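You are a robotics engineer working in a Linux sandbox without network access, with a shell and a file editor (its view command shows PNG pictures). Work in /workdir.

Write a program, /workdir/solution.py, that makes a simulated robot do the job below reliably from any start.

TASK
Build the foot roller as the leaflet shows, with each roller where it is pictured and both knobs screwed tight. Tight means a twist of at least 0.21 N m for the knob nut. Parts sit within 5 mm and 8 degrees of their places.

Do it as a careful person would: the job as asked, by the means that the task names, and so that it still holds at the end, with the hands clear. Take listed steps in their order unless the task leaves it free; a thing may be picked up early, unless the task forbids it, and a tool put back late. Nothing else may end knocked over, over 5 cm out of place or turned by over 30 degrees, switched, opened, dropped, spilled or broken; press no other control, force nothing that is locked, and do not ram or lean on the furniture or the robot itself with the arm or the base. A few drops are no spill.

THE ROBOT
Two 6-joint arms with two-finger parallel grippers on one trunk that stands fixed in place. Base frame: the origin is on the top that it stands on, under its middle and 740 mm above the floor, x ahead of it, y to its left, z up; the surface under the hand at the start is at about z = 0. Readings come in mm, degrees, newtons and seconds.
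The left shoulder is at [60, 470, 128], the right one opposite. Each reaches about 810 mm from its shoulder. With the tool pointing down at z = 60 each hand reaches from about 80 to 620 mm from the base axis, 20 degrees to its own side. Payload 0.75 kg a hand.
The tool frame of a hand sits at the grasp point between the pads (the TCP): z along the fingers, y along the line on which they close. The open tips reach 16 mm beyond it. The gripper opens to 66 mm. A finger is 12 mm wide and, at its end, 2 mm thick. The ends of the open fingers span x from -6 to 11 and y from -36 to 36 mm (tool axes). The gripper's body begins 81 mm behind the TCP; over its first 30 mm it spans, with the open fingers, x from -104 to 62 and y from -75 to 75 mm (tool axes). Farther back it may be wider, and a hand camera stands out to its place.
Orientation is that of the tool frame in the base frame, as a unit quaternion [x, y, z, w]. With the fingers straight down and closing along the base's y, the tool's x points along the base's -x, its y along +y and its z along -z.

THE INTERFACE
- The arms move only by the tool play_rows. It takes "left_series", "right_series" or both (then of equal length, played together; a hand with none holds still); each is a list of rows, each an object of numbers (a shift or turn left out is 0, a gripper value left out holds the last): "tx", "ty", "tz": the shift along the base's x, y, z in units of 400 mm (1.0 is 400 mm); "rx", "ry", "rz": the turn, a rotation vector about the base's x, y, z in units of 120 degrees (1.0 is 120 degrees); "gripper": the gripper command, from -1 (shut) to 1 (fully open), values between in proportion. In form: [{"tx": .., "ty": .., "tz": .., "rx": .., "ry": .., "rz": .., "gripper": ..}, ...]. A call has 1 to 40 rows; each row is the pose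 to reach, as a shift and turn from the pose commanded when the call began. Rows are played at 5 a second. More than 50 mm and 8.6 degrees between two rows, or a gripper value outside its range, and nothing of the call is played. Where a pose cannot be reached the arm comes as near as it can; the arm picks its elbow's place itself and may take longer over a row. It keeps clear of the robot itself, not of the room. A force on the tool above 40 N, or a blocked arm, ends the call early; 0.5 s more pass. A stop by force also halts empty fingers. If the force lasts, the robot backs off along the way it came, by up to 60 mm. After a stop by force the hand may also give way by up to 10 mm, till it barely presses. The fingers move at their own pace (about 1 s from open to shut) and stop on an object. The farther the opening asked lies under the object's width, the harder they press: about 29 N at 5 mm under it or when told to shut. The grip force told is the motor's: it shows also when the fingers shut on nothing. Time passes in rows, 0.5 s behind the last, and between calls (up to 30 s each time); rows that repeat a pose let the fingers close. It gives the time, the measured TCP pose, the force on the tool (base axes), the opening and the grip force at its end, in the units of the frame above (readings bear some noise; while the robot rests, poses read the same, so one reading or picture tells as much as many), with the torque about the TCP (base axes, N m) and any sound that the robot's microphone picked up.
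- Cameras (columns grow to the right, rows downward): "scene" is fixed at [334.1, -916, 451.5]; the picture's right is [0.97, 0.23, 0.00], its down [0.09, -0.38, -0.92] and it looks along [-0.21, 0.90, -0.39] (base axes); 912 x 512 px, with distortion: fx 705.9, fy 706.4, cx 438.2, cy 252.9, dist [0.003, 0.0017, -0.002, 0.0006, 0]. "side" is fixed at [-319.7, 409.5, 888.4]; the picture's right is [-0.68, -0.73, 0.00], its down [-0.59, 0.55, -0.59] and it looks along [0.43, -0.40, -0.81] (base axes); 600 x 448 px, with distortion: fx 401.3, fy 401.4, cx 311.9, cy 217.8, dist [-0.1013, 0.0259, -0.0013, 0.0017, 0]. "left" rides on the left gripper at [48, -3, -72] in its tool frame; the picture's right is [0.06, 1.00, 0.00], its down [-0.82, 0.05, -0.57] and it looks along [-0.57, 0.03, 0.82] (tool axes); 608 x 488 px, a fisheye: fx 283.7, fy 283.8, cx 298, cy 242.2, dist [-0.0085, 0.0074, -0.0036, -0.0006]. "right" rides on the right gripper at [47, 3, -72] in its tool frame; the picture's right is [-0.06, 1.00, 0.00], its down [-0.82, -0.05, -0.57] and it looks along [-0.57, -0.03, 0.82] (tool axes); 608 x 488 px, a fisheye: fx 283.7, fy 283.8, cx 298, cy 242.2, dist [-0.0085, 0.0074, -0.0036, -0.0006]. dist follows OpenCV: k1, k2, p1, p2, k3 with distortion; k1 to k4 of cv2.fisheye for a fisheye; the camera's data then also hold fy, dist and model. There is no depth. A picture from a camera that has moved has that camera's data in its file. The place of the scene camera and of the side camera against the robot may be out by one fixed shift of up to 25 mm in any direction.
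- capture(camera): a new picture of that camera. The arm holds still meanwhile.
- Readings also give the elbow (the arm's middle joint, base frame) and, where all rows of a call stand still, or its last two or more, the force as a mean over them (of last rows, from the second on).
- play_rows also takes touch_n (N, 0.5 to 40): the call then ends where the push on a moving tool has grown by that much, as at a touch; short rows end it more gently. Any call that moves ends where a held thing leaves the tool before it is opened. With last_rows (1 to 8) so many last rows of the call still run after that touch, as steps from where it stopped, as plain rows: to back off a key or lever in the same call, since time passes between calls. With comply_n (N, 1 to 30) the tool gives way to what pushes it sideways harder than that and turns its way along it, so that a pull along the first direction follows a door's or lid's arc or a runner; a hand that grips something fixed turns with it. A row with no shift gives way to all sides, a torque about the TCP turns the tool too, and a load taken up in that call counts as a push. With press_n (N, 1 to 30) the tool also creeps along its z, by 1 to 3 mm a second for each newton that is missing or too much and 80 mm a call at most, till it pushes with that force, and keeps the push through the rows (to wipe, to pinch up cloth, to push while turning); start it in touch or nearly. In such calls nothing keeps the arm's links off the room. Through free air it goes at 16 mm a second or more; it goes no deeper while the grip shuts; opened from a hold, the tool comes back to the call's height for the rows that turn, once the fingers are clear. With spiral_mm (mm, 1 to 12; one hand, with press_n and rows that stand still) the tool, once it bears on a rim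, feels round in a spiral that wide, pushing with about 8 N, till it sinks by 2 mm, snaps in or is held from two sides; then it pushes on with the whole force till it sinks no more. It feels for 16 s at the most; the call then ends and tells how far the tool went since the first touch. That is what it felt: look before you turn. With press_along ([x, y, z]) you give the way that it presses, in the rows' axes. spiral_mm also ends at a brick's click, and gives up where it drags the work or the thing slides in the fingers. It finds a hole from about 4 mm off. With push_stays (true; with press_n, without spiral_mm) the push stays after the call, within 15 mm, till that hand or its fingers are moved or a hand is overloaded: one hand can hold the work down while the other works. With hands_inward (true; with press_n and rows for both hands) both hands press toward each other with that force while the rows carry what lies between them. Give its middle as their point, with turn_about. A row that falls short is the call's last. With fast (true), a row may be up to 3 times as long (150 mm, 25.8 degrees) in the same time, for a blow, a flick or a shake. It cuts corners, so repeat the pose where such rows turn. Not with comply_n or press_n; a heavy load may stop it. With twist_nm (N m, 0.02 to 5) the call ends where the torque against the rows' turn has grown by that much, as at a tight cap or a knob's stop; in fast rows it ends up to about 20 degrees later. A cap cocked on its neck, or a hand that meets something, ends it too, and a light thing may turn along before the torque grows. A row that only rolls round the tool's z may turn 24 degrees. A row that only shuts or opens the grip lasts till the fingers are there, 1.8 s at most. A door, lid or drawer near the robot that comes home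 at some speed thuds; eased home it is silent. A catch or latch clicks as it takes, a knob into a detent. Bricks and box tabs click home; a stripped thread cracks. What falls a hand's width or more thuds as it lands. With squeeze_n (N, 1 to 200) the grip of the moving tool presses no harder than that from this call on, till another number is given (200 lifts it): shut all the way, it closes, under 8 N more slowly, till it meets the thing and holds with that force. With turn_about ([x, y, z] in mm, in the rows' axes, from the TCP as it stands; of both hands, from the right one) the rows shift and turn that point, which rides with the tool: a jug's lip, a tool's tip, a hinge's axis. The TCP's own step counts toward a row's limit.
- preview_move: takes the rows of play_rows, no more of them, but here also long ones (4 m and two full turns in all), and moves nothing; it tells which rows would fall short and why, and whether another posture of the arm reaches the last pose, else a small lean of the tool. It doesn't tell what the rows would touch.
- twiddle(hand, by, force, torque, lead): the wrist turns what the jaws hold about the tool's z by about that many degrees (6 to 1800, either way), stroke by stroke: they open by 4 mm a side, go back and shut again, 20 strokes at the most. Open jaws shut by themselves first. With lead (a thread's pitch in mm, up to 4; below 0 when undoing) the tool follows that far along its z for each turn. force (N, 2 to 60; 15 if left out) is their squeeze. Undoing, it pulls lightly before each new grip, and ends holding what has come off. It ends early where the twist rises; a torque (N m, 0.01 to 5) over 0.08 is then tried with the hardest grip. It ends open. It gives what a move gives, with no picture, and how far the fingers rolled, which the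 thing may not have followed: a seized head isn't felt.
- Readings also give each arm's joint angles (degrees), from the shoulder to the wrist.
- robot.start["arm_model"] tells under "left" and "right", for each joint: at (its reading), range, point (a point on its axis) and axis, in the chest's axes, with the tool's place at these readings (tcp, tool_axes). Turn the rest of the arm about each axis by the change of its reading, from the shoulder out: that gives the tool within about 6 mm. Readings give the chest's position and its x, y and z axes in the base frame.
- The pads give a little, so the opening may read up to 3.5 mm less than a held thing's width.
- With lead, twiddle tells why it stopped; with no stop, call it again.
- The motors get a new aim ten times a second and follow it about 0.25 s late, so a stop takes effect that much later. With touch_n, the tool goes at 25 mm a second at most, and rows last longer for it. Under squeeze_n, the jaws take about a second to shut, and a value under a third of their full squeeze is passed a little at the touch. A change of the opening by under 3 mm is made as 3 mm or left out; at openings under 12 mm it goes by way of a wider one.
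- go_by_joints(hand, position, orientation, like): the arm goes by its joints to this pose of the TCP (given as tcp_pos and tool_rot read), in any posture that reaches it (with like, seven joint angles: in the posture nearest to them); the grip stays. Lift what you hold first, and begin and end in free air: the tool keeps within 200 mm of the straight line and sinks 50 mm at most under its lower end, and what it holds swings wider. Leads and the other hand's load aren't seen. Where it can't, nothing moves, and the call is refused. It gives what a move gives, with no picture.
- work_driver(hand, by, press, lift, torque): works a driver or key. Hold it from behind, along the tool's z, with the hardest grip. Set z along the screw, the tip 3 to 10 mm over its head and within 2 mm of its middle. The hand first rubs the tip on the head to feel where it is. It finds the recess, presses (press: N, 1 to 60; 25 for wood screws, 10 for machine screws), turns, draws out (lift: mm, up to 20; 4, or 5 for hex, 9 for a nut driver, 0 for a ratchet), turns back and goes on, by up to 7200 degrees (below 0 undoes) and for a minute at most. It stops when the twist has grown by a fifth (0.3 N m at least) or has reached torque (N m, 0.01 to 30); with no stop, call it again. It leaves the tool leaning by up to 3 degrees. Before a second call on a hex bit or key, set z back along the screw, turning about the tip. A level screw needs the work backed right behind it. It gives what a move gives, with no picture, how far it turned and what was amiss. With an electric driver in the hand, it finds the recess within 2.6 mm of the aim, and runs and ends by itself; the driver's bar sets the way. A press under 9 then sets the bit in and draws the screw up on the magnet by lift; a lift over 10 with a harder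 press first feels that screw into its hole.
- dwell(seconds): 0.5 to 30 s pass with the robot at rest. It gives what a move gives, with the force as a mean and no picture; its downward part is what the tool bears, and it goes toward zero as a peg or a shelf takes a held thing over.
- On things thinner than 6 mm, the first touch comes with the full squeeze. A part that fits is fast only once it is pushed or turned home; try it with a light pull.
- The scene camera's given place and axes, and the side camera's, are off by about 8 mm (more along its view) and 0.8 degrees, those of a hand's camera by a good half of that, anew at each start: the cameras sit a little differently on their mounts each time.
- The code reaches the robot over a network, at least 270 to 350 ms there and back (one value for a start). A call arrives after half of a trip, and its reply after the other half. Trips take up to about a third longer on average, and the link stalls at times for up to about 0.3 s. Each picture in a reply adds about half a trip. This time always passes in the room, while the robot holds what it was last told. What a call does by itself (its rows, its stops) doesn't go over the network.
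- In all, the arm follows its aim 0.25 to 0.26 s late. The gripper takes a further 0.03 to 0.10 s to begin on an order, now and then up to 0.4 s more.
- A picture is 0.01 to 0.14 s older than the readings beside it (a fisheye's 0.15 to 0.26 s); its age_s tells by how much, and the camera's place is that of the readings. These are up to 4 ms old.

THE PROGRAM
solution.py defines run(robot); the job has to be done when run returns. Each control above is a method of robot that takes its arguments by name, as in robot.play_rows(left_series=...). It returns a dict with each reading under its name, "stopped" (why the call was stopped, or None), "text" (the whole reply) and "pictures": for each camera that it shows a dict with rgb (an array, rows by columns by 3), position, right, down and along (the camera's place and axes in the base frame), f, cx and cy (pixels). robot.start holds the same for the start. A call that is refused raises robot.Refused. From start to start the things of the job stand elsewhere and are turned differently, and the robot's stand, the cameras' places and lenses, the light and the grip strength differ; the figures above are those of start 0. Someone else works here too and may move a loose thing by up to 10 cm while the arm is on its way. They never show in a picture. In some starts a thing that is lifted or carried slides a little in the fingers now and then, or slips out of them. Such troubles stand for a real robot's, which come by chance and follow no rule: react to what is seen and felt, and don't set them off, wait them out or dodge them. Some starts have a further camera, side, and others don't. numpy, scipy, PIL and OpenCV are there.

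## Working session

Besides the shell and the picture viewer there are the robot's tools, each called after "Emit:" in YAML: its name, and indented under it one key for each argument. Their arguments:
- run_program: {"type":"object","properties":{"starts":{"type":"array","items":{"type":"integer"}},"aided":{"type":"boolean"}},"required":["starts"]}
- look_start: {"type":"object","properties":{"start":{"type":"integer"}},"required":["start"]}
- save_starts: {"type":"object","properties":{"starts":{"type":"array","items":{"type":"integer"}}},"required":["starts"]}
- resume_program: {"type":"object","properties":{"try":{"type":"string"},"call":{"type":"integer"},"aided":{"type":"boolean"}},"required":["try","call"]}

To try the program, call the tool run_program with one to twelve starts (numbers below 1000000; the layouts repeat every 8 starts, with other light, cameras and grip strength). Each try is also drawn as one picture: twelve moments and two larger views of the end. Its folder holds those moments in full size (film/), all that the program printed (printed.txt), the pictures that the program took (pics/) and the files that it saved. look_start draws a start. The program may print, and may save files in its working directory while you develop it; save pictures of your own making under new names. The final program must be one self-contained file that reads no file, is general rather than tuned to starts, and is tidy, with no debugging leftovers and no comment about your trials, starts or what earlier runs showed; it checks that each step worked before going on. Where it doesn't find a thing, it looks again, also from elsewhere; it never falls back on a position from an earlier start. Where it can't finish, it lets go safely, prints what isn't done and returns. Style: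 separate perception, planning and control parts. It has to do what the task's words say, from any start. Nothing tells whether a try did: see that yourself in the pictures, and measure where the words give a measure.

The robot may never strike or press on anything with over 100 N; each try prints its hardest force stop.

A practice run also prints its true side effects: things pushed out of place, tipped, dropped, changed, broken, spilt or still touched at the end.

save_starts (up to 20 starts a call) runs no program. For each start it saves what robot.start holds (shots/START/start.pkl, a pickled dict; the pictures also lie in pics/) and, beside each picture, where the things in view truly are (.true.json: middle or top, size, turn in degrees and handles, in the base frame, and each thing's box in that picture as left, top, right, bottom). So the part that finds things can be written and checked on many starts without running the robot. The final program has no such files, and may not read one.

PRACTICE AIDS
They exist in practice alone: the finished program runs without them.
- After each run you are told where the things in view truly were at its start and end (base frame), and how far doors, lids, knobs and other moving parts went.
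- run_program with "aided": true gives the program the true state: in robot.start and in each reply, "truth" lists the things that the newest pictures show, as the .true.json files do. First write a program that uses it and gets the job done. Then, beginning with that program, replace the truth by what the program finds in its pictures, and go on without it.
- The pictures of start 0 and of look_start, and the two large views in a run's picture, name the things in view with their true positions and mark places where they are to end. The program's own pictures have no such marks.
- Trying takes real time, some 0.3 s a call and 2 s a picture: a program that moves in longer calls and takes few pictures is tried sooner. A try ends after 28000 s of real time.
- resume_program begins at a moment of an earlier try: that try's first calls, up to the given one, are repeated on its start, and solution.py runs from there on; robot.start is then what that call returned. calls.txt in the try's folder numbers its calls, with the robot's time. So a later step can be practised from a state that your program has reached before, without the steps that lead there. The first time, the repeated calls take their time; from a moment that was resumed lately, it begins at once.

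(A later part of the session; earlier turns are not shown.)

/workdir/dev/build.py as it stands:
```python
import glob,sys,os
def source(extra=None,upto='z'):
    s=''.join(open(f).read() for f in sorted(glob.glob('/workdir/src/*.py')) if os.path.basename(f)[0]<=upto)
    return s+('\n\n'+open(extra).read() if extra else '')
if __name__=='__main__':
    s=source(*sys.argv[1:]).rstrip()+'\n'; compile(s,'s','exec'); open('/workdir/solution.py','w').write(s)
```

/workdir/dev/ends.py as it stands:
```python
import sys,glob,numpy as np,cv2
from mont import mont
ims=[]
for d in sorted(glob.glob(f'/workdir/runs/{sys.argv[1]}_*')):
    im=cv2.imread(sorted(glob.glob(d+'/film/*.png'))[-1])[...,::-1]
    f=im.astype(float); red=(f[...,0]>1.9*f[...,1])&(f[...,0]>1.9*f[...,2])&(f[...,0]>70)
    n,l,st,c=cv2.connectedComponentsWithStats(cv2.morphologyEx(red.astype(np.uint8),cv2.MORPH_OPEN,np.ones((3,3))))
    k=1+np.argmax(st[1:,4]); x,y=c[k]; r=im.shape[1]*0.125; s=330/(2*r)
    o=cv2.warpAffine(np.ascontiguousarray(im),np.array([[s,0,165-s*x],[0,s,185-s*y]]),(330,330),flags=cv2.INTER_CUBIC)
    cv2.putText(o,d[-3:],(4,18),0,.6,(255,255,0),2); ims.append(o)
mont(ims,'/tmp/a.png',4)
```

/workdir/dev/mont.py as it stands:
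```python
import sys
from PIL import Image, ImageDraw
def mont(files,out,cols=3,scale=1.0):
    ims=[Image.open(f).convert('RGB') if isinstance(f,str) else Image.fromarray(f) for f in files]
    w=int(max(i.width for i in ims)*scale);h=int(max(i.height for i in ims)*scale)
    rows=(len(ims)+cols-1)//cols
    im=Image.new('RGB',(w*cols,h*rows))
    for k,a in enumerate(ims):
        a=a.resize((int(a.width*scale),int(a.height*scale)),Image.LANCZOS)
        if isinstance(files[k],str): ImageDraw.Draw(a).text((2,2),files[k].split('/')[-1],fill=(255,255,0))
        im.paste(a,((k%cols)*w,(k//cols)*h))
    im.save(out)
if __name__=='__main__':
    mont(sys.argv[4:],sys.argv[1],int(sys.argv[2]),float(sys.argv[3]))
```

Emit:
run_program:
  starts: [191,192,193,194,195,196,197,198,199,200,201,202]

```text
start 191: the program ran to its end; ended at 1630 s after 774 calls; force stops 0; side effects: none; picture: runs/036_start191/film.png
truly, at the start (base frame, mm): roller frame middle [194.0, 5.0, 82.0], turned -92.0 degrees; axle middle [286.0, 194.0, 73.0], turned -89.0 degrees; axle middle [287.0, 148.0, 73.0], turned -89.0 degrees; axle middle [288.0, 102.0, 73.0], turned -89.0 degrees; ribbed roller middle [34.0, 199.0, 14.0], turned -93.0 degrees; knobbed roller middle [50.0, -114.0, 14.0], turned -53.0 degrees; knobbed roller middle [51.0, -253.0, 14.0], turned -112.0 degrees; ribbed roller middle [64.0, 278.0, 14.0], turned -74.0 degrees; ribbed roller middle [112.0, 155.0, 14.0], turned -79.0 degrees; knobbed roller middle [289.0, -62.0, 14.0], turned -72.0 degrees; knobbed roller middle [158.0, -214.0, 14.0], turned -70.0 degrees; ribbed roller middle [177.0, 229.0, 14.0], turned -107.0 degrees; long roller middle [250.0, 354.0, 27.0], turned -93.0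 degrees; long roller middle [70.0, -322.0, 27.0], turned -64.0 degrees; top cheek middle [248.0, -280.0, 10.0], turned -94.0 degrees; knob nut middle [27.0, 93.0, 13.0], turned -84.0 degrees
truly, at the end (base frame, mm): roller frame middle [195.0, 7.0, 82.0], turned -93.0 degrees; axle middle [206.0, 58.0, 73.0], turned -107.0 degrees; axle middle [204.0, 6.0, 73.0], turned -91.0 degrees; axle middle [201.0, -46.0, 73.0], turned -93.0 degrees; ribbed roller middle [207.0, 57.0, 88.0], turned -92.0 degrees; knobbed roller middle [207.0, 57.0, 61.0], turned -44.0 degrees; knobbed roller middle [207.0, 58.0, 115.0], turned -162.0 degrees; ribbed roller middle [201.0, -46.0, 115.0], turned -168.0 degrees; ribbed roller middle [201.0, -46.0, 61.0], turned -78.0 degrees; knobbed roller middle [201.0, -46.0, 34.0], turned -63.0 degrees; knobbed roller middle [201.0, -46.0, 88.0], turned -59.0 degrees; ribbed roller middle [206.0, 57.0, 34.0], turned -141.0 degrees; long roller middle [203.0, 6.0, 47.0], turned -139.0 degrees; long roller middle [203.0, 6.0, 101.0], turned 133.0 degrees; top cheek middle [195.0, 6.0, 141.0], turned -93.0 degrees; knob nut middle [193.0, 104.0, 164.0], turned -101.0 degrees
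top cheek: the top cheek has been moved
The foot roller is built and both knobs are tight.

start 192: the program ran to its end; ended at 1798 s after 827 calls; force stops 0; side effects: none; picture: runs/036_start192/film.png
truly, at the start (base frame, mm): roller frame middle [173.0, -23.0, 82.0], turned -96.0 degrees; axle middle [246.0, 236.0, 73.0], turned -93.0 degrees; axle middle [243.0, 190.0, 73.0], turned -93.0 degrees; axle middle [241.0, 144.0, 73.0], turned -93.0 degrees; ribbed roller middle [10.0, 141.0, 14.0], turned -88.0 degrees; knobbed roller middle [-3.0, -111.0, 14.0], turned -110.0 degrees; knobbed roller middle [82.0, -229.0, 14.0], turned -119.0 degrees; ribbed roller middle [102.0, 240.0, 14.0], turned -54.0 degrees; ribbed roller middle [170.0, 184.0, 14.0], turned -79.0 degrees; knobbed roller middle [92.0, -164.0, 14.0], turned -81.0 degrees; knobbed roller middle [166.0, -262.0, 14.0], turned -77.0 degrees; ribbed roller middle [164.0, 285.0, 14.0], turned -89.0 degrees; long roller middle [43.0, 339.0, 27.0], turned -101.0 degrees; long roller middle [114.0, -348.0, 27.0], turned -71.0 degrees; top cheek middle [232.0, -293.0, 10.0], turned -92.0 degrees; knob nut middle [85.0, 124.0, 13.0], turned -99.0 degrees
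truly, at the end (base frame, mm): roller frame middle [174.0, -22.0, 82.0], turned -97.0 degrees; axle middle [189.0, 28.0, 73.0], turned -109.0 degrees; axle middle [183.0, -24.0, 73.0], turned -98.0 degrees; axle middle [176.0, -75.0, 73.0], turned -96.0 degrees; ribbed roller middle [176.0, -76.0, 115.0], turned -65.0 degrees; knobbed roller middle [189.0, 28.0, 115.0], turned -134.0 degrees; knobbed roller middle [189.0, 28.0, 61.0], turned -144.0 degrees; ribbed roller middle [190.0, 28.0, 88.0], turned -76.0 degrees; ribbed roller middle [176.0, -76.0, 61.0], turned -82.0 degrees; knobbed roller middle [176.0, -76.0, 88.0], turned -89.0 degrees; knobbed roller middle [176.0, -76.0, 34.0], turned -20.0 degrees; ribbed roller middle [189.0, 28.0, 34.0], turned -112.0 degrees; long roller middle [183.0, -24.0, 47.0], turned 4.0 degrees; long roller middle [182.0, -24.0, 101.0], turned 40.0 degrees; top cheek middle [174.0, -23.0, 141.0], turned -97.0 degrees; knob nut middle [180.0, 75.0, 164.0], turned -93.0 degrees
long roller of step 3: the long roller slipped out of the fingers
long roller of step 3: the long roller slipped out of the fingers
top cheek: no top cheek can be fetched
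The foot roller is built and both knobs are tight.

start 193: the program ran to its end; ended at 1732 s after 829 calls; force stops 0; side effects: none; picture: runs/036_start193/film.png
truly, at the start (base frame, mm): roller frame middle [189.0, 16.0, 82.0], turned -87.0 degrees; axle middle [238.0, 339.0, 73.0], turned -98.0 degrees; axle middle [232.0, 294.0, 73.0], turned -98.0 degrees; axle middle [226.0, 248.0, 73.0], turned -98.0 degrees; ribbed roller middle [78.0, 128.0, 14.0], turned -73.0 degrees; knobbed roller middle [-2.0, -149.0, 14.0], turned -118.0 degrees; knobbed roller middle [35.0, -233.0, 14.0], turned -58.0 degrees; ribbed roller middle [-8.0, 230.0, 14.0], turned -88.0 degrees; ribbed roller middle [262.0, 82.0, 14.0], turned -77.0 degrees; knobbed roller middle [94.0, -118.0, 14.0], turned -103.0 degrees; knobbed roller middle [145.0, -241.0, 14.0], turned -78.0 degrees; ribbed roller middle [75.0, 195.0, 14.0], turned -129.0 degrees; long roller middle [140.0, 319.0, 27.0], turned -57.0 degrees; long roller middle [169.0, -348.0, 27.0], turned -63.0 degrees; top cheek middle [273.0, -295.0, 10.0], turned -109.0 degrees; knob nut middle [113.0, -35.0, 13.0], turned -118.0 degrees
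truly, at the end (base frame, mm): roller frame middle [189.0, 17.0, 82.0], turned -87.0 degrees; axle middle [198.0, 18.0, 73.0], turned -131.0 degrees; axle middle [196.0, 70.0, 73.0], turned -133.0 degrees; axle middle [200.0, -34.0, 73.0], turned -86.0 degrees; ribbed roller middle [200.0, -35.0, 61.0], turned -85.0 degrees; knobbed roller middle [200.0, -35.0, 34.0], turned -130.0 degrees; knobbed roller middle [200.0, -35.0, 88.0], turned -56.0 degrees; ribbed roller middle [195.0, 70.0, 88.0], turned -70.0 degrees; ribbed roller middle [200.0, -34.0, 115.0], turned -29.0 degrees; knobbed roller middle [195.0, 70.0, 61.0], turned -84.0 degrees; knobbed roller middle [195.0, 70.0, 115.0], turned -75.0 degrees; ribbed roller middle [195.0, 69.0, 34.0], turned -139.0 degrees; long roller middle [197.0, 18.0, 47.0], turned -72.0 degrees; long roller middle [197.0, 18.0, 101.0], turned -30.0 degrees; top cheek middle [188.0, 17.0, 141.0], turned -87.0 degrees; knob nut middle [187.0, -80.0, 163.0], turned -164.0 degrees
top cheek: the top cheek has been moved
The foot roller is built and both knobs are tight.

start 194: the program ran to its end; ended at 1682 s after 795 calls; force stops 0; side effects: none; picture: runs/036_start194/film.png
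truly, at the start (base frame, mm): roller frame middle [165.0, -18.0, 82.0], turned 97.0 degrees; axle middle [71.0, -320.0, 73.0], turned 92.0 degrees; axle middle [70.0, -274.0, 73.0], turned 92.0 degrees; axle middle [69.0, -228.0, 73.0], turned 92.0 degrees; ribbed roller middle [256.0, -167.0, 14.0], turned 70.0 degrees; knobbed roller middle [289.0, 87.0, 14.0], turned 93.0 degrees; knobbed roller middle [223.0, 136.0, 14.0], turned 97.0 degrees; ribbed roller middle [270.0, -236.0, 14.0], turned 69.0 degrees; ribbed roller middle [3.0, -165.0, 14.0], turned 82.0 degrees; knobbed roller middle [145.0, 189.0, 14.0], turned 95.0 degrees; knobbed roller middle [171.0, 262.0, 14.0], turned 99.0 degrees; ribbed roller middle [181.0, -266.0, 14.0], turned 110.0 degrees; long roller middle [150.0, -343.0, 27.0], turned 81.0 degrees; long roller middle [176.0, 360.0, 27.0], turned 108.0 degrees; top cheek middle [52.0, 199.0, 10.0], turned 102.0 degrees; knob nut middle [243.0, -98.0, 13.0], turned 113.0 degrees
truly, at the end (base frame, mm): roller frame middle [166.0, -21.0, 82.0], turned 96.0 degrees; axle middle [152.0, 30.0, 73.0], turned 94.0 degrees; axle middle [157.0, -22.0, 73.0], turned 96.0 degrees; axle middle [162.0, -74.0, 73.0], turned -9.0 degrees; ribbed roller middle [152.0, 30.0, 61.0], turned 89.0 degrees; knobbed roller middle [152.0, 30.0, 88.0], turned 66.0 degrees; knobbed roller middle [163.0, -74.0, 61.0], turned 84.0 degrees; ribbed roller middle [163.0, -74.0, 88.0], turned 123.0 degrees; ribbed roller middle [162.0, -74.0, 34.0], turned 77.0 degrees; knobbed roller middle [152.0, 30.0, 34.0], turned 89.0 degrees; knobbed roller middle [163.0, -74.0, 115.0], turned 72.0 degrees; ribbed roller middle [151.0, 30.0, 115.0], turned 132.0 degrees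; long roller middle [157.0, -22.0, 47.0], turned 143.0 degrees; long roller middle [157.0, -21.0, 101.0], turned 68.0 degrees; top cheek middle [166.0, -20.0, 141.0], turned 96.0 degrees; knob nut middle [162.0, 76.0, 163.0], turned 54.0 degrees
top cheek: the top cheek has been moved
The foot roller is built and both knobs are tight.

start 195: the program ran to its end; ended at 1645 s after 747 calls; force stops 0; side effects: none; picture: runs/036_start195/film.png
truly, at the start (base frame, mm): roller frame middle [158.0, 7.0, 82.0], turned -111.0 degrees; axle middle [365.0, 258.0, 73.0], turned -120.0 degrees; axle middle [342.0, 218.0, 73.0], turned -120.0 degrees; axle middle [319.0, 178.0, 73.0], turned -120.0 degrees; ribbed roller middle [58.0, 176.0, 14.0], turned -101.0 degrees; knobbed roller middle [26.0, -177.0, 14.0], turned -77.0 degrees; knobbed roller middle [104.0, -277.0, 14.0], turned -89.0 degrees; ribbed roller middle [84.0, 286.0, 14.0], turned -92.0 degrees; ribbed roller middle [232.0, 171.0, 14.0], turned -84.0 degrees; knobbed roller middle [93.0, -185.0, 14.0], turned -115.0 degrees; knobbed roller middle [166.0, -213.0, 14.0], turned -90.0 degrees; ribbed roller middle [146.0, 269.0, 14.0], turned -122.0 degrees; long roller middle [221.0, 367.0, 27.0], turned -57.0 degrees; long roller middle [71.0, -347.0, 27.0], turned -86.0 degrees; top cheek middle [263.0, -290.0, 10.0], turned -97.0 degrees; knob nut middle [52.0, 96.0, 13.0], turned -72.0 degrees
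truly, at the end (base frame, mm): roller frame middle [158.0, 7.0, 82.0], turned -112.0 degrees; axle middle [148.0, -45.0, 73.0], turned -140.0 degrees; axle middle [167.0, 3.0, 73.0], turned -144.0 degrees; axle middle [186.0, 52.0, 73.0], turned -158.0 degrees; ribbed roller middle [148.0, -46.0, 61.0], turned -103.0 degrees; knobbed roller middle [147.0, -45.0, 88.0], turned -99.0 degrees; knobbed roller middle [186.0, 51.0, 115.0], turned -6.0 degrees; ribbed roller middle [147.0, -45.0, 115.0], turned 143.0 degrees; ribbed roller middle [186.0, 51.0, 88.0], turned -137.0 degrees; knobbed roller middle [148.0, -45.0, 34.0], turned -128.0 degrees; knobbed roller middle [185.0, 52.0, 61.0], turned -68.0 degrees; ribbed roller middle [186.0, 52.0, 34.0], turned -127.0 degrees; long roller middle [166.0, 2.0, 47.0], turned -126.0 degrees; long roller middle [167.0, 3.0, 101.0], turned 170.0 degrees; top cheek middle [158.0, 7.0, 141.0], turned -111.0 degrees; knob nut middle [188.0, 99.0, 164.0], turned -34.0 degrees
top cheek: no top cheek can be fetched
The foot roller is built and both knobs are tight.

start 196: the program ran to its end; ended at 1817 s after 817 calls; force stops 0; side effects: none; picture: runs/036_start196/film.png
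truly, at the start (base frame, mm): roller frame middle [188.0, 21.0, 82.0], turned -86.0 degrees; axle middle [363.0, 259.0, 73.0], turned -126.0 degrees; axle middle [337.0, 222.0, 73.0], turned -126.0 degrees; axle middle [310.0, 184.0, 73.0], turned -126.0 degrees; ribbed roller middle [26.0, 184.0, 14.0], turned -68.0 degrees; knobbed roller middle [87.0, -109.0, 14.0], turned -105.0 degrees; knobbed roller middle [63.0, -186.0, 14.0], turned -123.0 degrees; ribbed roller middle [30.0, 258.0, 14.0], turned -78.0 degrees; ribbed roller middle [295.0, 55.0, 14.0], turned -59.0 degrees; knobbed roller middle [151.0, -177.0, 14.0], turned -102.0 degrees; knobbed roller middle [157.0, -253.0, 14.0], turned -69.0 degrees; ribbed roller middle [214.0, 207.0, 14.0], turned -103.0 degrees; long roller middle [157.0, 360.0, 27.0], turned -119.0 degrees; long roller middle [149.0, -368.0, 27.0], turned -104.0 degrees; top cheek middle [231.0, -260.0, 10.0], turned -94.0 degrees; knob nut middle [73.0, 116.0, 13.0], turned -59.0 degrees
truly, at the end (base frame, mm): roller frame middle [186.0, 22.0, 82.0], turned -86.0 degrees; axle middle [198.0, -30.0, 73.0], turned -132.0 degrees; axle middle [195.0, 22.0, 73.0], turned -132.0 degrees; axle middle [192.0, 74.0, 73.0], turned -133.0 degrees; ribbed roller middle [192.0, 74.0, 88.0], turned -63.0 degrees; knobbed roller middle [191.0, 74.0, 61.0], turned -86.0 degrees; knobbed roller middle [191.0, 74.0, 115.0], turned -133.0 degrees; ribbed roller middle [198.0, -30.0, 115.0], turned -71.0 degrees; ribbed roller middle [191.0, 74.0, 34.0], turned -114.0 degrees; knobbed roller middle [198.0, -29.0, 34.0], turned -90.0 degrees; knobbed roller middle [198.0, -30.0, 88.0], turned -34.0 degrees; ribbed roller middle [199.0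, -30.0, 61.0], turned -111.0 degrees; long roller middle [194.0, 22.0, 47.0], turned 4.0 degrees; long roller middle [194.0, 22.0, 101.0], turned 154.0 degrees; top cheek middle [186.0, 21.0, 141.0], turned -87.0 degrees; knob nut middle [186.0, -75.0, 163.0], turned -85.0 degrees
top cheek: the top cheek has been moved
right knob nut: no knob nut can be fetched
The foot roller is built and both knobs are tight.

start 197: the program ran to its end; ended at 1591 s after 749 calls; force stops 0; side effects: none; picture: runs/036_start197/film.png
truly, at the start (base frame, mm): roller frame middle [170.0, -9.0, 82.0], turned 100.0 degrees; axle middle [-20.0, -223.0, 73.0], turned 78.0 degrees; axle middle [-11.0, -178.0, 73.0], turned 78.0 degrees; axle middle [-1.0, -133.0, 73.0], turned 78.0 degrees; ribbed roller middle [252.0, -128.0, 14.0], turned 68.0 degrees; knobbed roller middle [235.0, 187.0, 14.0], turned 77.0 degrees; knobbed roller middle [331.0, 193.0, 14.0], turned 122.0 degrees; ribbed roller middle [204.0, -226.0, 14.0], turned 104.0 degrees; ribbed roller middle [69.0, -107.0, 14.0], turned 71.0 degrees; knobbed roller middle [152.0, 159.0, 14.0], turned 90.0 degrees; knobbed roller middle [139.0, 232.0, 14.0], turned 114.0 degrees; ribbed roller middle [81.0, -271.0, 14.0], turned 94.0 degrees; long roller middle [261.0, -329.0, 27.0], turned 60.0 degrees; long roller middle [236.0, 313.0, 27.0], turned 62.0 degrees; top cheek middle [-2.0, 230.0, 10.0], turned 75.0 degrees; knob nut middle [282.0, -62.0, 13.0], turned 129.0 degrees
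truly, at the end (base frame, mm): roller frame middle [170.0, -9.0, 82.0], turned 100.0 degrees; axle middle [152.0, 40.0, 73.0], turned 54.0 degrees; axle middle [161.0, -11.0, 73.0], turned 55.0 degrees; axle middle [170.0, -62.0, 73.0], turned -35.0 degrees; ribbed roller middle [152.0, 41.0, 115.0], turned 47.0 degrees; knobbed roller middle [170.0, -63.0, 115.0], turned 55.0 degrees; knobbed roller middle [153.0, 41.0, 34.0], turned 104.0 degrees; ribbed roller middle [153.0, 40.0, 61.0], turned 129.0 degrees; ribbed roller middle [170.0, -62.0, 88.0], turned 111.0 degrees; knobbed roller middle [170.0, -63.0, 61.0], turned 81.0 degrees; knobbed roller middle [153.0, 41.0, 88.0], turned 107.0 degrees; ribbed roller middle [171.0, -62.0, 34.0], turned 86.0 degrees; long roller middle [161.0, -11.0, 47.0], turned 144.0 degrees; long roller middle [161.0, -11.0, 101.0], turned 27.0 degrees; top cheek middle [171.0, -10.0, 141.0], turned 100.0 degrees; knob nut middle [192.0, -104.0, 163.0], turned 160.0 degrees
top cheek: no top cheek can be fetched
The foot roller is built and both knobs are tight.

start 198: the program ran to its end; ended at 1599 s after 758 calls; force stops 0; side effects: none; picture: runs/036_start198/film.png
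truly, at the start (base frame, mm): roller frame middle [183.0, 72.0, 82.0], turned -91.0 degrees; axle middle [267.0, 389.0, 73.0], turned -91.0 degrees; axle middle [266.0, 343.0, 73.0], turned -91.0 degrees; axle middle [266.0, 297.0, 73.0], turned -91.0 degrees; ribbed roller middle [-22.0, 168.0, 14.0], turned -113.0 degrees; knobbed roller middle [100.0, 23.0, 14.0], turned -58.0 degrees; knobbed roller middle [91.0, -107.0, 14.0], turned -122.0 degrees; ribbed roller middle [76.0, 345.0, 14.0], turned -110.0 degrees; ribbed roller middle [163.0, 231.0, 14.0], turned -107.0 degrees; knobbed roller middle [175.0, -93.0, 14.0], turned -83.0 degrees; knobbed roller middle [166.0, -174.0, 14.0], turned -103.0 degrees; ribbed roller middle [185.0, 296.0, 14.0], turned -68.0 degrees; long roller middle [234.0, 458.0, 27.0], turned -113.0 degrees; long roller middle [58.0, -243.0, 27.0], turned -70.0 degrees; top cheek middle [262.0, -185.0, 10.0], turned -86.0 degrees; knob nut middle [58.0, 155.0, 13.0], turned -108.0 degrees
truly, at the end (base frame, mm): roller frame middle [180.0, 74.0, 82.0], turned -91.0 degrees; axle middle [189.0, 74.0, 73.0], turned -132.0 degrees; axle middle [190.0, 126.0, 73.0], turned -121.0 degrees; axle middle [188.0, 22.0, 73.0], turned -90.0 degrees; ribbed roller middle [190.0, 126.0, 88.0], turned -99.0 degrees; knobbed roller middle [188.0, 21.0, 34.0], turned 33.0 degrees; knobbed roller middle [190.0, 126.0, 61.0], turned -107.0 degrees; ribbed roller middle [188.0, 22.0, 115.0], turned 10.0 degrees; ribbed roller middle [188.0, 22.0, 61.0], turned -153.0 degrees; knobbed roller middle [188.0, 22.0, 88.0], turned -71.0 degrees; knobbed roller middle [190.0, 125.0, 115.0], turned -120.0 degrees; ribbed roller middle [190.0, 126.0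, 34.0], turned -109.0 degrees; long roller middle [190.0, 74.0, 47.0], turned 168.0 degrees; long roller middle [190.0, 73.0, 101.0], turned -70.0 degrees; top cheek middle [181.0, 73.0, 141.0], turned -91.0 degrees; knob nut middle [173.0, -23.0, 163.0], turned -136.0 degrees
top cheek: the top cheek has been moved
The foot roller is built and both knobs are tight.

start 199: the program ran to its end; ended at 1772 s after 802 calls; force stops 0; side effects: none; picture: runs/036_start199/film.png
truly, at the start (base frame, mm): roller frame middle [194.0, 5.0, 82.0], turned -92.0 degrees; axle middle [286.0, 194.0, 73.0], turned -89.0 degrees; axle middle [287.0, 148.0, 73.0], turned -89.0 degrees; axle middle [288.0, 102.0, 73.0], turned -89.0 degrees; ribbed roller middle [34.0, 199.0, 14.0], turned -93.0 degrees; knobbed roller middle [50.0, -114.0, 14.0], turned -53.0 degrees; knobbed roller middle [51.0, -253.0, 14.0], turned -112.0 degrees; ribbed roller middle [64.0, 278.0, 14.0], turned -74.0 degrees; ribbed roller middle [112.0, 155.0, 14.0], turned -79.0 degrees; knobbed roller middle [289.0, -62.0, 14.0], turned -72.0 degrees; knobbed roller middle [158.0, -214.0, 14.0], turned -70.0 degrees; ribbed roller middle [177.0, 229.0, 14.0], turned -107.0 degrees; long roller middle [250.0, 354.0, 27.0], turned -93.0 degrees; long roller middle [70.0, -322.0, 27.0], turned -64.0 degrees; top cheek middle [248.0, -280.0, 10.0], turned -94.0 degrees; knob nut middle [27.0, 93.0, 13.0], turned -84.0 degrees
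truly, at the end (base frame, mm): roller frame middle [195.0, 6.0, 82.0], turned -93.0 degrees; axle middle [207.0, 58.0, 73.0], turned -93.0 degrees; axle middle [204.0, 6.0, 73.0], turned -92.0 degrees; axle middle [201.0, -46.0, 73.0], turned -93.0 degrees; ribbed roller middle [201.0, -46.0, 61.0], turned -77.0 degrees; knobbed roller middle [207.0, 57.0, 61.0], turned -43.0 degrees; knobbed roller middle [207.0, 57.0, 115.0], turned -164.0 degrees; ribbed roller middle [201.0, -47.0, 115.0], turned 178.0 degrees; ribbed roller middle [207.0, 58.0, 88.0], turned -96.0 degrees; knobbed roller middle [201.0, -46.0, 34.0], turned -74.0 degrees; knobbed roller middle [201.0, -47.0, 88.0], turned -59.0 degrees; ribbed roller middle [207.0, 57.0, 34.0], turned -140.0 degrees; long roller middle [204.0, 5.0, 47.0], turned -139.0 degrees; long roller middle [204.0, 5.0, 101.0], turned 114.0 degrees; top cheek middle [195.0, 6.0, 141.0], turned -93.0 degrees; knob nut middle [195.0, 103.0, 164.0], turned -91.0 degrees
top cheek: no top cheek can be fetched
top cheek: the top cheek has been moved
The foot roller is built and both knobs are tight.

start 200: the program ran to its end; ended at 1652 s after 792 calls; force stops 0; side effects: none; picture: runs/036_start200/film.png
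truly, at the start (base frame, mm): roller frame middle [173.0, -23.0, 82.0], turned -96.0 degrees; axle middle [246.0, 236.0, 73.0], turned -93.0 degrees; axle middle [243.0, 190.0, 73.0], turned -93.0 degrees; axle middle [241.0, 144.0, 73.0], turned -93.0 degrees; ribbed roller middle [10.0, 141.0, 14.0], turned -88.0 degrees; knobbed roller middle [-3.0, -111.0, 14.0], turned -110.0 degrees; knobbed roller middle [82.0, -229.0, 14.0], turned -119.0 degrees; ribbed roller middle [102.0, 240.0, 14.0], turned -54.0 degrees; ribbed roller middle [170.0, 184.0, 14.0], turned -79.0 degrees; knobbed roller middle [92.0, -164.0, 14.0], turned -81.0 degrees; knobbed roller middle [166.0, -262.0, 14.0], turned -77.0 degrees; ribbed roller middle [164.0, 285.0, 14.0], turned -89.0 degrees; long roller middle [43.0, 339.0, 27.0], turned -101.0 degrees; long roller middle [114.0, -348.0, 27.0], turned -71.0 degrees; top cheek middle [232.0, -293.0, 10.0], turned -92.0 degrees; knob nut middle [85.0, 124.0, 13.0], turned -99.0 degrees
truly, at the end (base frame, mm): roller frame middle [174.0, -24.0, 82.0], turned -97.0 degrees; axle middle [189.0, 26.0, 73.0], turned -112.0 degrees; axle middle [183.0, -25.0, 73.0], turned -95.0 degrees; axle middle [176.0, -77.0, 73.0], turned -97.0 degrees; ribbed roller middle [176.0, -77.0, 115.0], turned -65.0 degrees; knobbed roller middle [189.0, 27.0, 61.0], turned -145.0 degrees; knobbed roller middle [189.0, 26.0, 115.0], turned -127.0 degrees; ribbed roller middle [189.0, 26.0, 88.0], turned -76.0 degrees; ribbed roller middle [176.0, -76.0, 61.0], turned -83.0 degrees; knobbed roller middle [176.0, -77.0, 88.0], turned -89.0 degrees; knobbed roller middle [176.0, -77.0, 34.0], turned -24.0 degrees; ribbed roller middle [189.0, 26.0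, 34.0], turned -101.0 degrees; long roller middle [182.0, -25.0, 101.0], turned 48.0 degrees; long roller middle [183.0, -25.0, 47.0], turned -35.0 degrees; top cheek middle [174.0, -25.0, 141.0], turned -97.0 degrees; knob nut middle [180.0, 73.0, 164.0], turned -94.0 degrees
top cheek: no top cheek can be fetched
The foot roller is built and both knobs are tight.

start 201: the program ran to its end; ended at 1767 s after 820 calls; force stops 0; side effects: none; picture: runs/036_start201/film.png
truly, at the start (base frame, mm): roller frame middle [189.0, 16.0, 82.0], turned -87.0 degrees; axle middle [237.0, 339.0, 73.0], turned -98.0 degrees; axle middle [231.0, 294.0, 73.0], turned -98.0 degrees; axle middle [225.0, 248.0, 73.0], turned -98.0 degrees; ribbed roller middle [78.0, 128.0, 14.0], turned -73.0 degrees; knobbed roller middle [-2.0, -149.0, 14.0], turned -118.0 degrees; knobbed roller middle [35.0, -233.0, 14.0], turned -58.0 degrees; ribbed roller middle [-8.0, 230.0, 14.0], turned -88.0 degrees; ribbed roller middle [262.0, 82.0, 14.0], turned -77.0 degrees; knobbed roller middle [94.0, -118.0, 14.0], turned -103.0 degrees; knobbed roller middle [145.0, -241.0, 14.0], turned -78.0 degrees; ribbed roller middle [75.0, 195.0, 14.0], turned -129.0 degrees; long roller middle [140.0, 319.0, 27.0], turned -57.0 degrees; long roller middle [169.0, -348.0, 27.0], turned -63.0 degrees; top cheek middle [273.0, -295.0, 10.0], turned -109.0 degrees; knob nut middle [113.0, -35.0, 13.0], turned -118.0 degrees
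truly, at the end (base frame, mm): roller frame middle [189.0, 15.0, 82.0], turned -87.0 degrees; axle middle [198.0, 16.0, 73.0], turned -130.0 degrees; axle middle [196.0, 67.0, 73.0], turned -134.0 degrees; axle middle [200.0, -37.0, 73.0], turned -83.0 degrees; ribbed roller middle [195.0, 68.0, 34.0], turned -89.0 degrees; knobbed roller middle [196.0, 67.0, 115.0], turned -146.0 degrees; knobbed roller middle [200.0, -37.0, 34.0], turned -59.0 degrees; ribbed roller middle [195.0, 67.0, 88.0], turned -70.0 degrees; ribbed roller middle [199.0, -37.0, 115.0], turned -28.0 degrees; knobbed roller middle [195.0, 68.0, 61.0], turned -130.0 degrees; knobbed roller middle [200.0, -37.0, 88.0], turned -58.0 degrees; ribbed roller middle [200.0, -37.0, 61.0], turned -142.0 degrees; long roller middle [198.0, 16.0, 47.0], turned -74.0 degrees; long roller middle [197.0, 16.0, 101.0], turned -45.0 degrees; top cheek middle [189.0, 15.0, 141.0], turned -87.0 degrees; knob nut middle [187.0, -82.0, 163.0], turned -167.0 degrees
top cheek: no top cheek can be fetched
top cheek: no top cheek can be fetched
The foot roller is built and both knobs are tight.

start 202: the program ran to its end; ended at 1622 s after 789 calls; force stops 0; side effects: none; picture: runs/036_start202/film.png
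truly, at the start (base frame, mm): roller frame middle [165.0, -18.0, 82.0], turned 97.0 degrees; axle middle [71.0, -320.0, 73.0], turned 92.0 degrees; axle middle [70.0, -274.0, 73.0], turned 92.0 degrees; axle middle [69.0, -228.0, 73.0], turned 92.0 degrees; ribbed roller middle [256.0, -167.0, 14.0], turned 70.0 degrees; knobbed roller middle [289.0, 87.0, 14.0], turned 93.0 degrees; knobbed roller middle [223.0, 136.0, 14.0], turned 97.0 degrees; ribbed roller middle [270.0, -236.0, 14.0], turned 69.0 degrees; ribbed roller middle [3.0, -165.0, 14.0], turned 82.0 degrees; knobbed roller middle [145.0, 189.0, 14.0], turned 95.0 degrees; knobbed roller middle [171.0, 262.0, 14.0], turned 99.0 degrees; ribbed roller middle [181.0, -266.0, 14.0], turned 110.0 degrees; long roller middle [150.0, -343.0, 27.0], turned 81.0 degrees; long roller middle [176.0, 360.0, 27.0], turned 108.0 degrees; top cheek middle [52.0, 199.0, 10.0], turned 102.0 degrees; knob nut middle [243.0, -98.0, 13.0], turned 113.0 degrees
truly, at the end (base frame, mm): roller frame middle [167.0, -19.0, 82.0], turned 97.0 degrees; axle middle [151.0, 31.0, 73.0], turned 95.0 degrees; axle middle [158.0, -21.0, 73.0], turned 96.0 degrees; axle middle [164.0, -72.0, 73.0], turned -14.0 degrees; ribbed roller middle [164.0, -73.0, 88.0], turned 106.0 degrees; knobbed roller middle [152.0, 31.0, 34.0], turned 66.0 degrees; knobbed roller middle [164.0, -72.0, 115.0], turned 71.0 degrees; ribbed roller middle [151.0, 32.0, 61.0], turned 110.0 degrees; ribbed roller middle [163.0, -73.0, 34.0], turned 80.0 degrees; knobbed roller middle [164.0, -73.0, 61.0], turned 101.0 degrees; knobbed roller middle [151.0, 32.0, 88.0], turned 74.0 degrees; ribbed roller middle [151.0, 32.0, 115.0], turned 135.0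 degrees; long roller middle [157.0, -20.0, 47.0], turned 139.0 degrees; top cheek middle [166.0, -19.0, 141.0], turned 97.0 degrees; knob nut middle [161.0, 78.0, 163.0], turned 46.0 degrees; knob nut middle [185.0, -115.0, 164.0], turned 41.0 degrees
top cheek: no top cheek can be fetched
The foot roller is built and both knobs are tight.
```

```bash
cd /workdir/runs; for s in 201 199 196; do echo "== $s"; grep -h "INJECT\|STOCK\|TROUBLE\|LOSE\|SEARCH\|track top cheek\|close_on top" 036_start$s/out.txt | sed "s/array//g; s/  */ /g" | cut -c1-170 | head -24; done; grep -h "TIGHT" 036_*/out.txt | awk '{printf "%s ", $4}'; echo; grep -c "line_up" 036_*/out.txt | cut -d: -f2 | tr '\n' ' '; cd ../dev; sed -i 's/    k=1+np.argmax(st\[1:,4\]); x,y=c\[k\];/    k=1+np.argmax(st[1:,4]) if n>1 else 0; x,y=c[k];/' ends.py; python3 ends.py 036
```

```text
== 201
#56 142s STOCK 19 missing []
#456 979s INJECT 1 [ 275.9 -291.2 2.0 -109.4 0.0]
#456 979s TROUBLE no top cheek can be fetched
#457 982s SEARCH [197.0 69.6 208.3] False
#470 1014s STOCK [('top cheek', ([383.9, -30.2, 2.6, 98.3, 0.0]), '')] missing []
#477 1040s TROUBLE no top cheek can be fetched
#478 1043s SEARCH [198.3 70.4 208.0] False
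#489 1071s STOCK [('top cheek', ([ 278.0, -291.7, 0.7, -109.1, 0.0]), '')] missing []
#500 1112s close_on top cheek right [ 278.0 -291.7 20.7 -109.1 170.0] cost 3.2
#503 1119s track top cheek ok 0.86/147 [ 276.1 -291.2 1.0 -109.5 0.0] d [-2.0 0.5 0.2] 
#505 1123s track top cheek ok 0.79/189 [ 276.1 -291.1 1.6 -109.5 0.0] d [0.0 0.1 0.7] 
#556 1241s close_on top cheek right [195.5 -61.1 148.1 -86.9 145.0] cost 0.1
#697 1520s close_on top cheek left [186.6 99.2 148.1 93.0 145.0] cost 0.2
== 199
#56 145s STOCK 19 missing []
#415 914s INJECT 2 [ 256.6 -279.2 1.8 -93.4 0.0]
#415 914s TROUBLE no top cheek can be fetched
#416 917s SEARCH [212.7 57.2 206.7] False
#429 949s STOCK [('top cheek', ([ 257.0, -267.1, 1.4, -93.6, 0.0]), '')] missing []
#440 989s close_on top cheek right [ 257.0 -267.1 21.4 -93.6 170.0] cost 3.1
#443 996s track top cheek ok 0.84/144 [ 256.2 -279.9 2.9 -93.4 0.0] d [ -0.8 -12.8 1.5] 
#443 996s TROUBLE the top cheek has been moved
#444 999s SEARCH [ 255.8 -268.6 201.0] False
#468 1082s close_on top cheek right [ 256.2 -279.9 22.9 86.6 180.0] cost 7.0
#471 1088s track top cheek ok 0.83/183 [ 256.7 -279.3 2.7 -93.4 0.0] d [ 0.6 0.6 -0.3] 
#473 1092s track top cheek ok 0.83/206 [ 256.8 -278.0 2.3 -93.4 0.0] d [ 0.0 1.3 -0.3] 
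#527 1212s close_on top cheek right [198.4 -75.5 147.9 -92.0 145.0] cost 0.1
#677 1513s close_on top cheek left [204.1 86.1 147.9 87.7 145.0] cost 0.7
== 196
#56 138s STOCK 19 missing []
#401 861s STOCK [('knob nut', ([122.4, 177.6, 14.5, 41.9, 91.7]), '')] missing []
#401 861s LOSE knob nut [ 68.8 117.2 0.3 -13.0 0.0]
#429 933s INJECT 0 [ 226.7 -258.6 1.8 -93.8 0.0]
#433 947s close_on top cheek right [ 226.7 -258.6 21.8 86.2 170.0] cost 5.1
#437 961s track top cheek ok 0.87/145 [ 227.2 -258.2 2.1 -93.9 0.0] d [0.4 0.4 0.4] 
#437 961s TROUBLE the top cheek has been moved
#438 964s SEARCH [ 227.0 -260.0 199.8] False
#464 1054s close_on top cheek right [ 227.2 -258.2 22.1 -93.9 170.0] cost 3.4
#467 1061s track top cheek ok 0.87/147 [ 226.6 -259.3 2.4 -93.8 0.0] d [-0.6 -1.0 0.2] 
#469 1065s track top cheek ok 0.84/183 [ 226.5 -259.3 1.8 -93.8 0.0] d [-0.1 -0.0 -0.6] 
#520 1183s close_on top cheek right [187.7 -59.0 148.3 -85.8 145.0] cost 0.2
#634 1410s TROUBLE no knob nut can be fetched
#639 1426s SEARCH [187.4 -56.7 216.8] False
#651 1456s STOCK [] missing ['knob nut']
#667 1511s STOCK [('knob nut', ([130.1, 167.1, 0.8, -14.3, 0.0]), '')] missing []
#696 1582s close_on top cheek left [177.1 102.0 148.3 94.0 145.0] cost 0.1
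0.46 0.45 0.47 0.45 0.47 0.47 0.44 0.45 0.46 0.47 0.45 0.47 0.47 0.44 0.45 0.44 0.51 0.44 0.48 0.47 0.46 0.47 0.46 0.44 
16 16 16 16 16 16 16 16 16 17 16 16 
```

View /tmp/a.png

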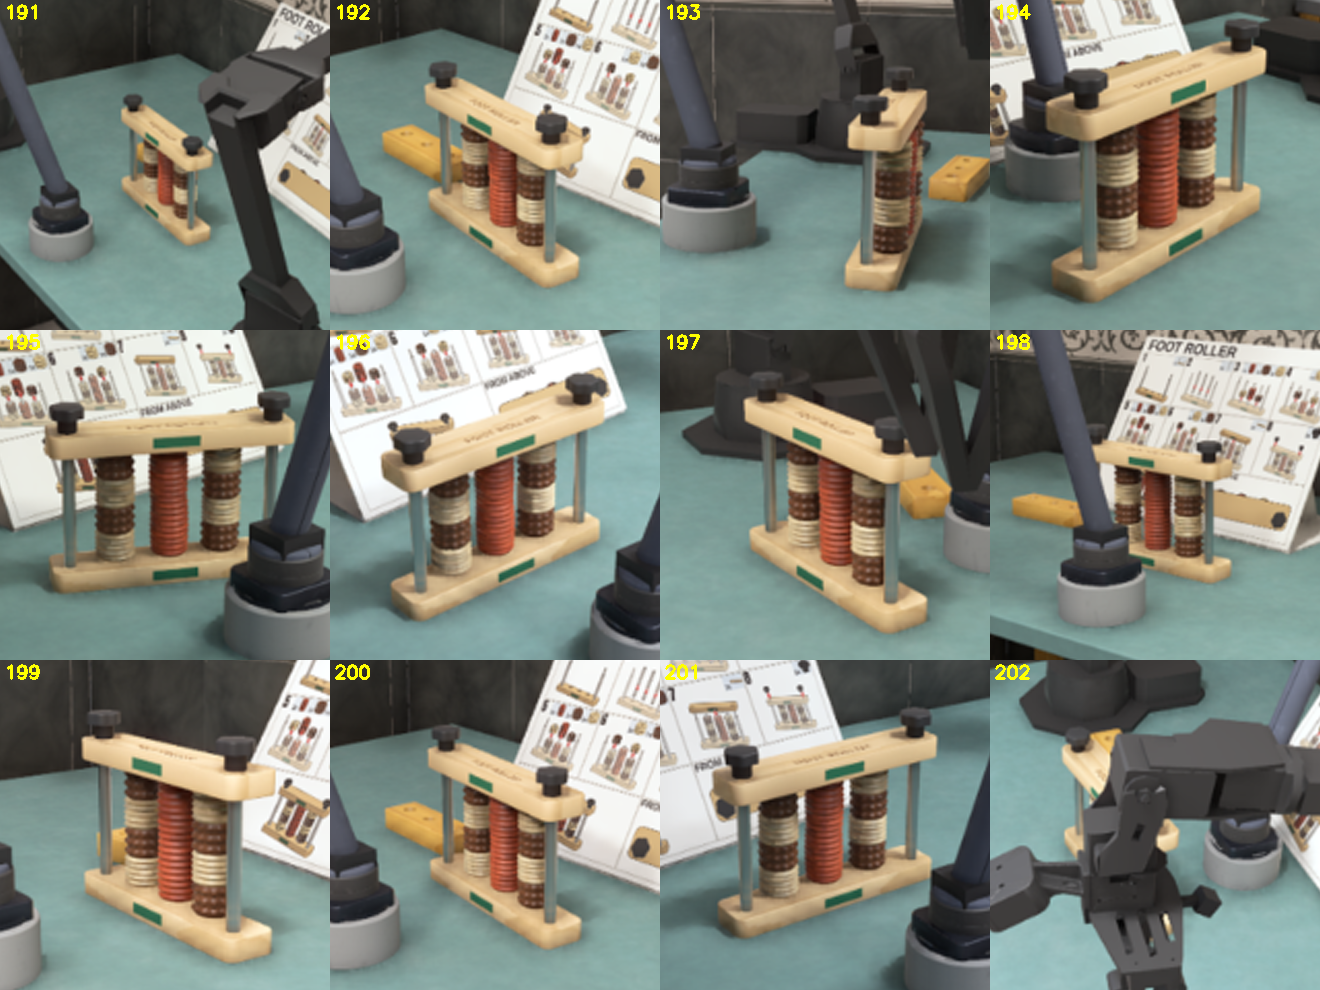

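```bash
cd /workdir/dev; python3 build.py; python3 unused.py; awk 'length>120' ../solution.py | head; wc -l ../solution.py; grep -n "open(\|pickle\|import " ../solution.py; grep -n "print(" ../solution.py; cp ../solution.py solution_037.py; rm -rf ../src_037; cp -r ../src ../src_037; python3 - <<'E'
import glob,os,cv2
from mont import mont
fs=sorted([f for f in glob.glob('/workdir/runs/036_start202/pics/*.png') if '/000_' not in f],key=lambda f:int(os.path.basename(f).split('_')[0]))
film=sorted(glob.glob('/workdir/runs/036_start202/film/*.png'))
mont([cv2.resize(cv2.imread(f)[...,::-1],(456,300),interpolation=cv2.INTER_AREA) for f in film[-4:-1]],'/tmp/a.png',3)
E
```

```text
undefined []
never loaded []
attrs never read ['worth']
2400 ../solution.py
5:import itertools
6:from collections import Counter
7:from contextlib import contextmanager
8:from dataclasses import dataclass, replace
9:from functools import cached_property
11:import cv2
12:import numpy as np
13:from scipy import ndimage, sparse
14:from scipy.sparse.csgraph import connected_components, dijkstra
15:from scipy.spatial.transform import Rotation
2372:                print(f"{place.name}: {trouble}")
2398:            print(f"Stopped: {trouble}")
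2400:    print("Not done: " + ", ".join(undone) if undone else "The foot roller is built and both knobs are tight.")
```

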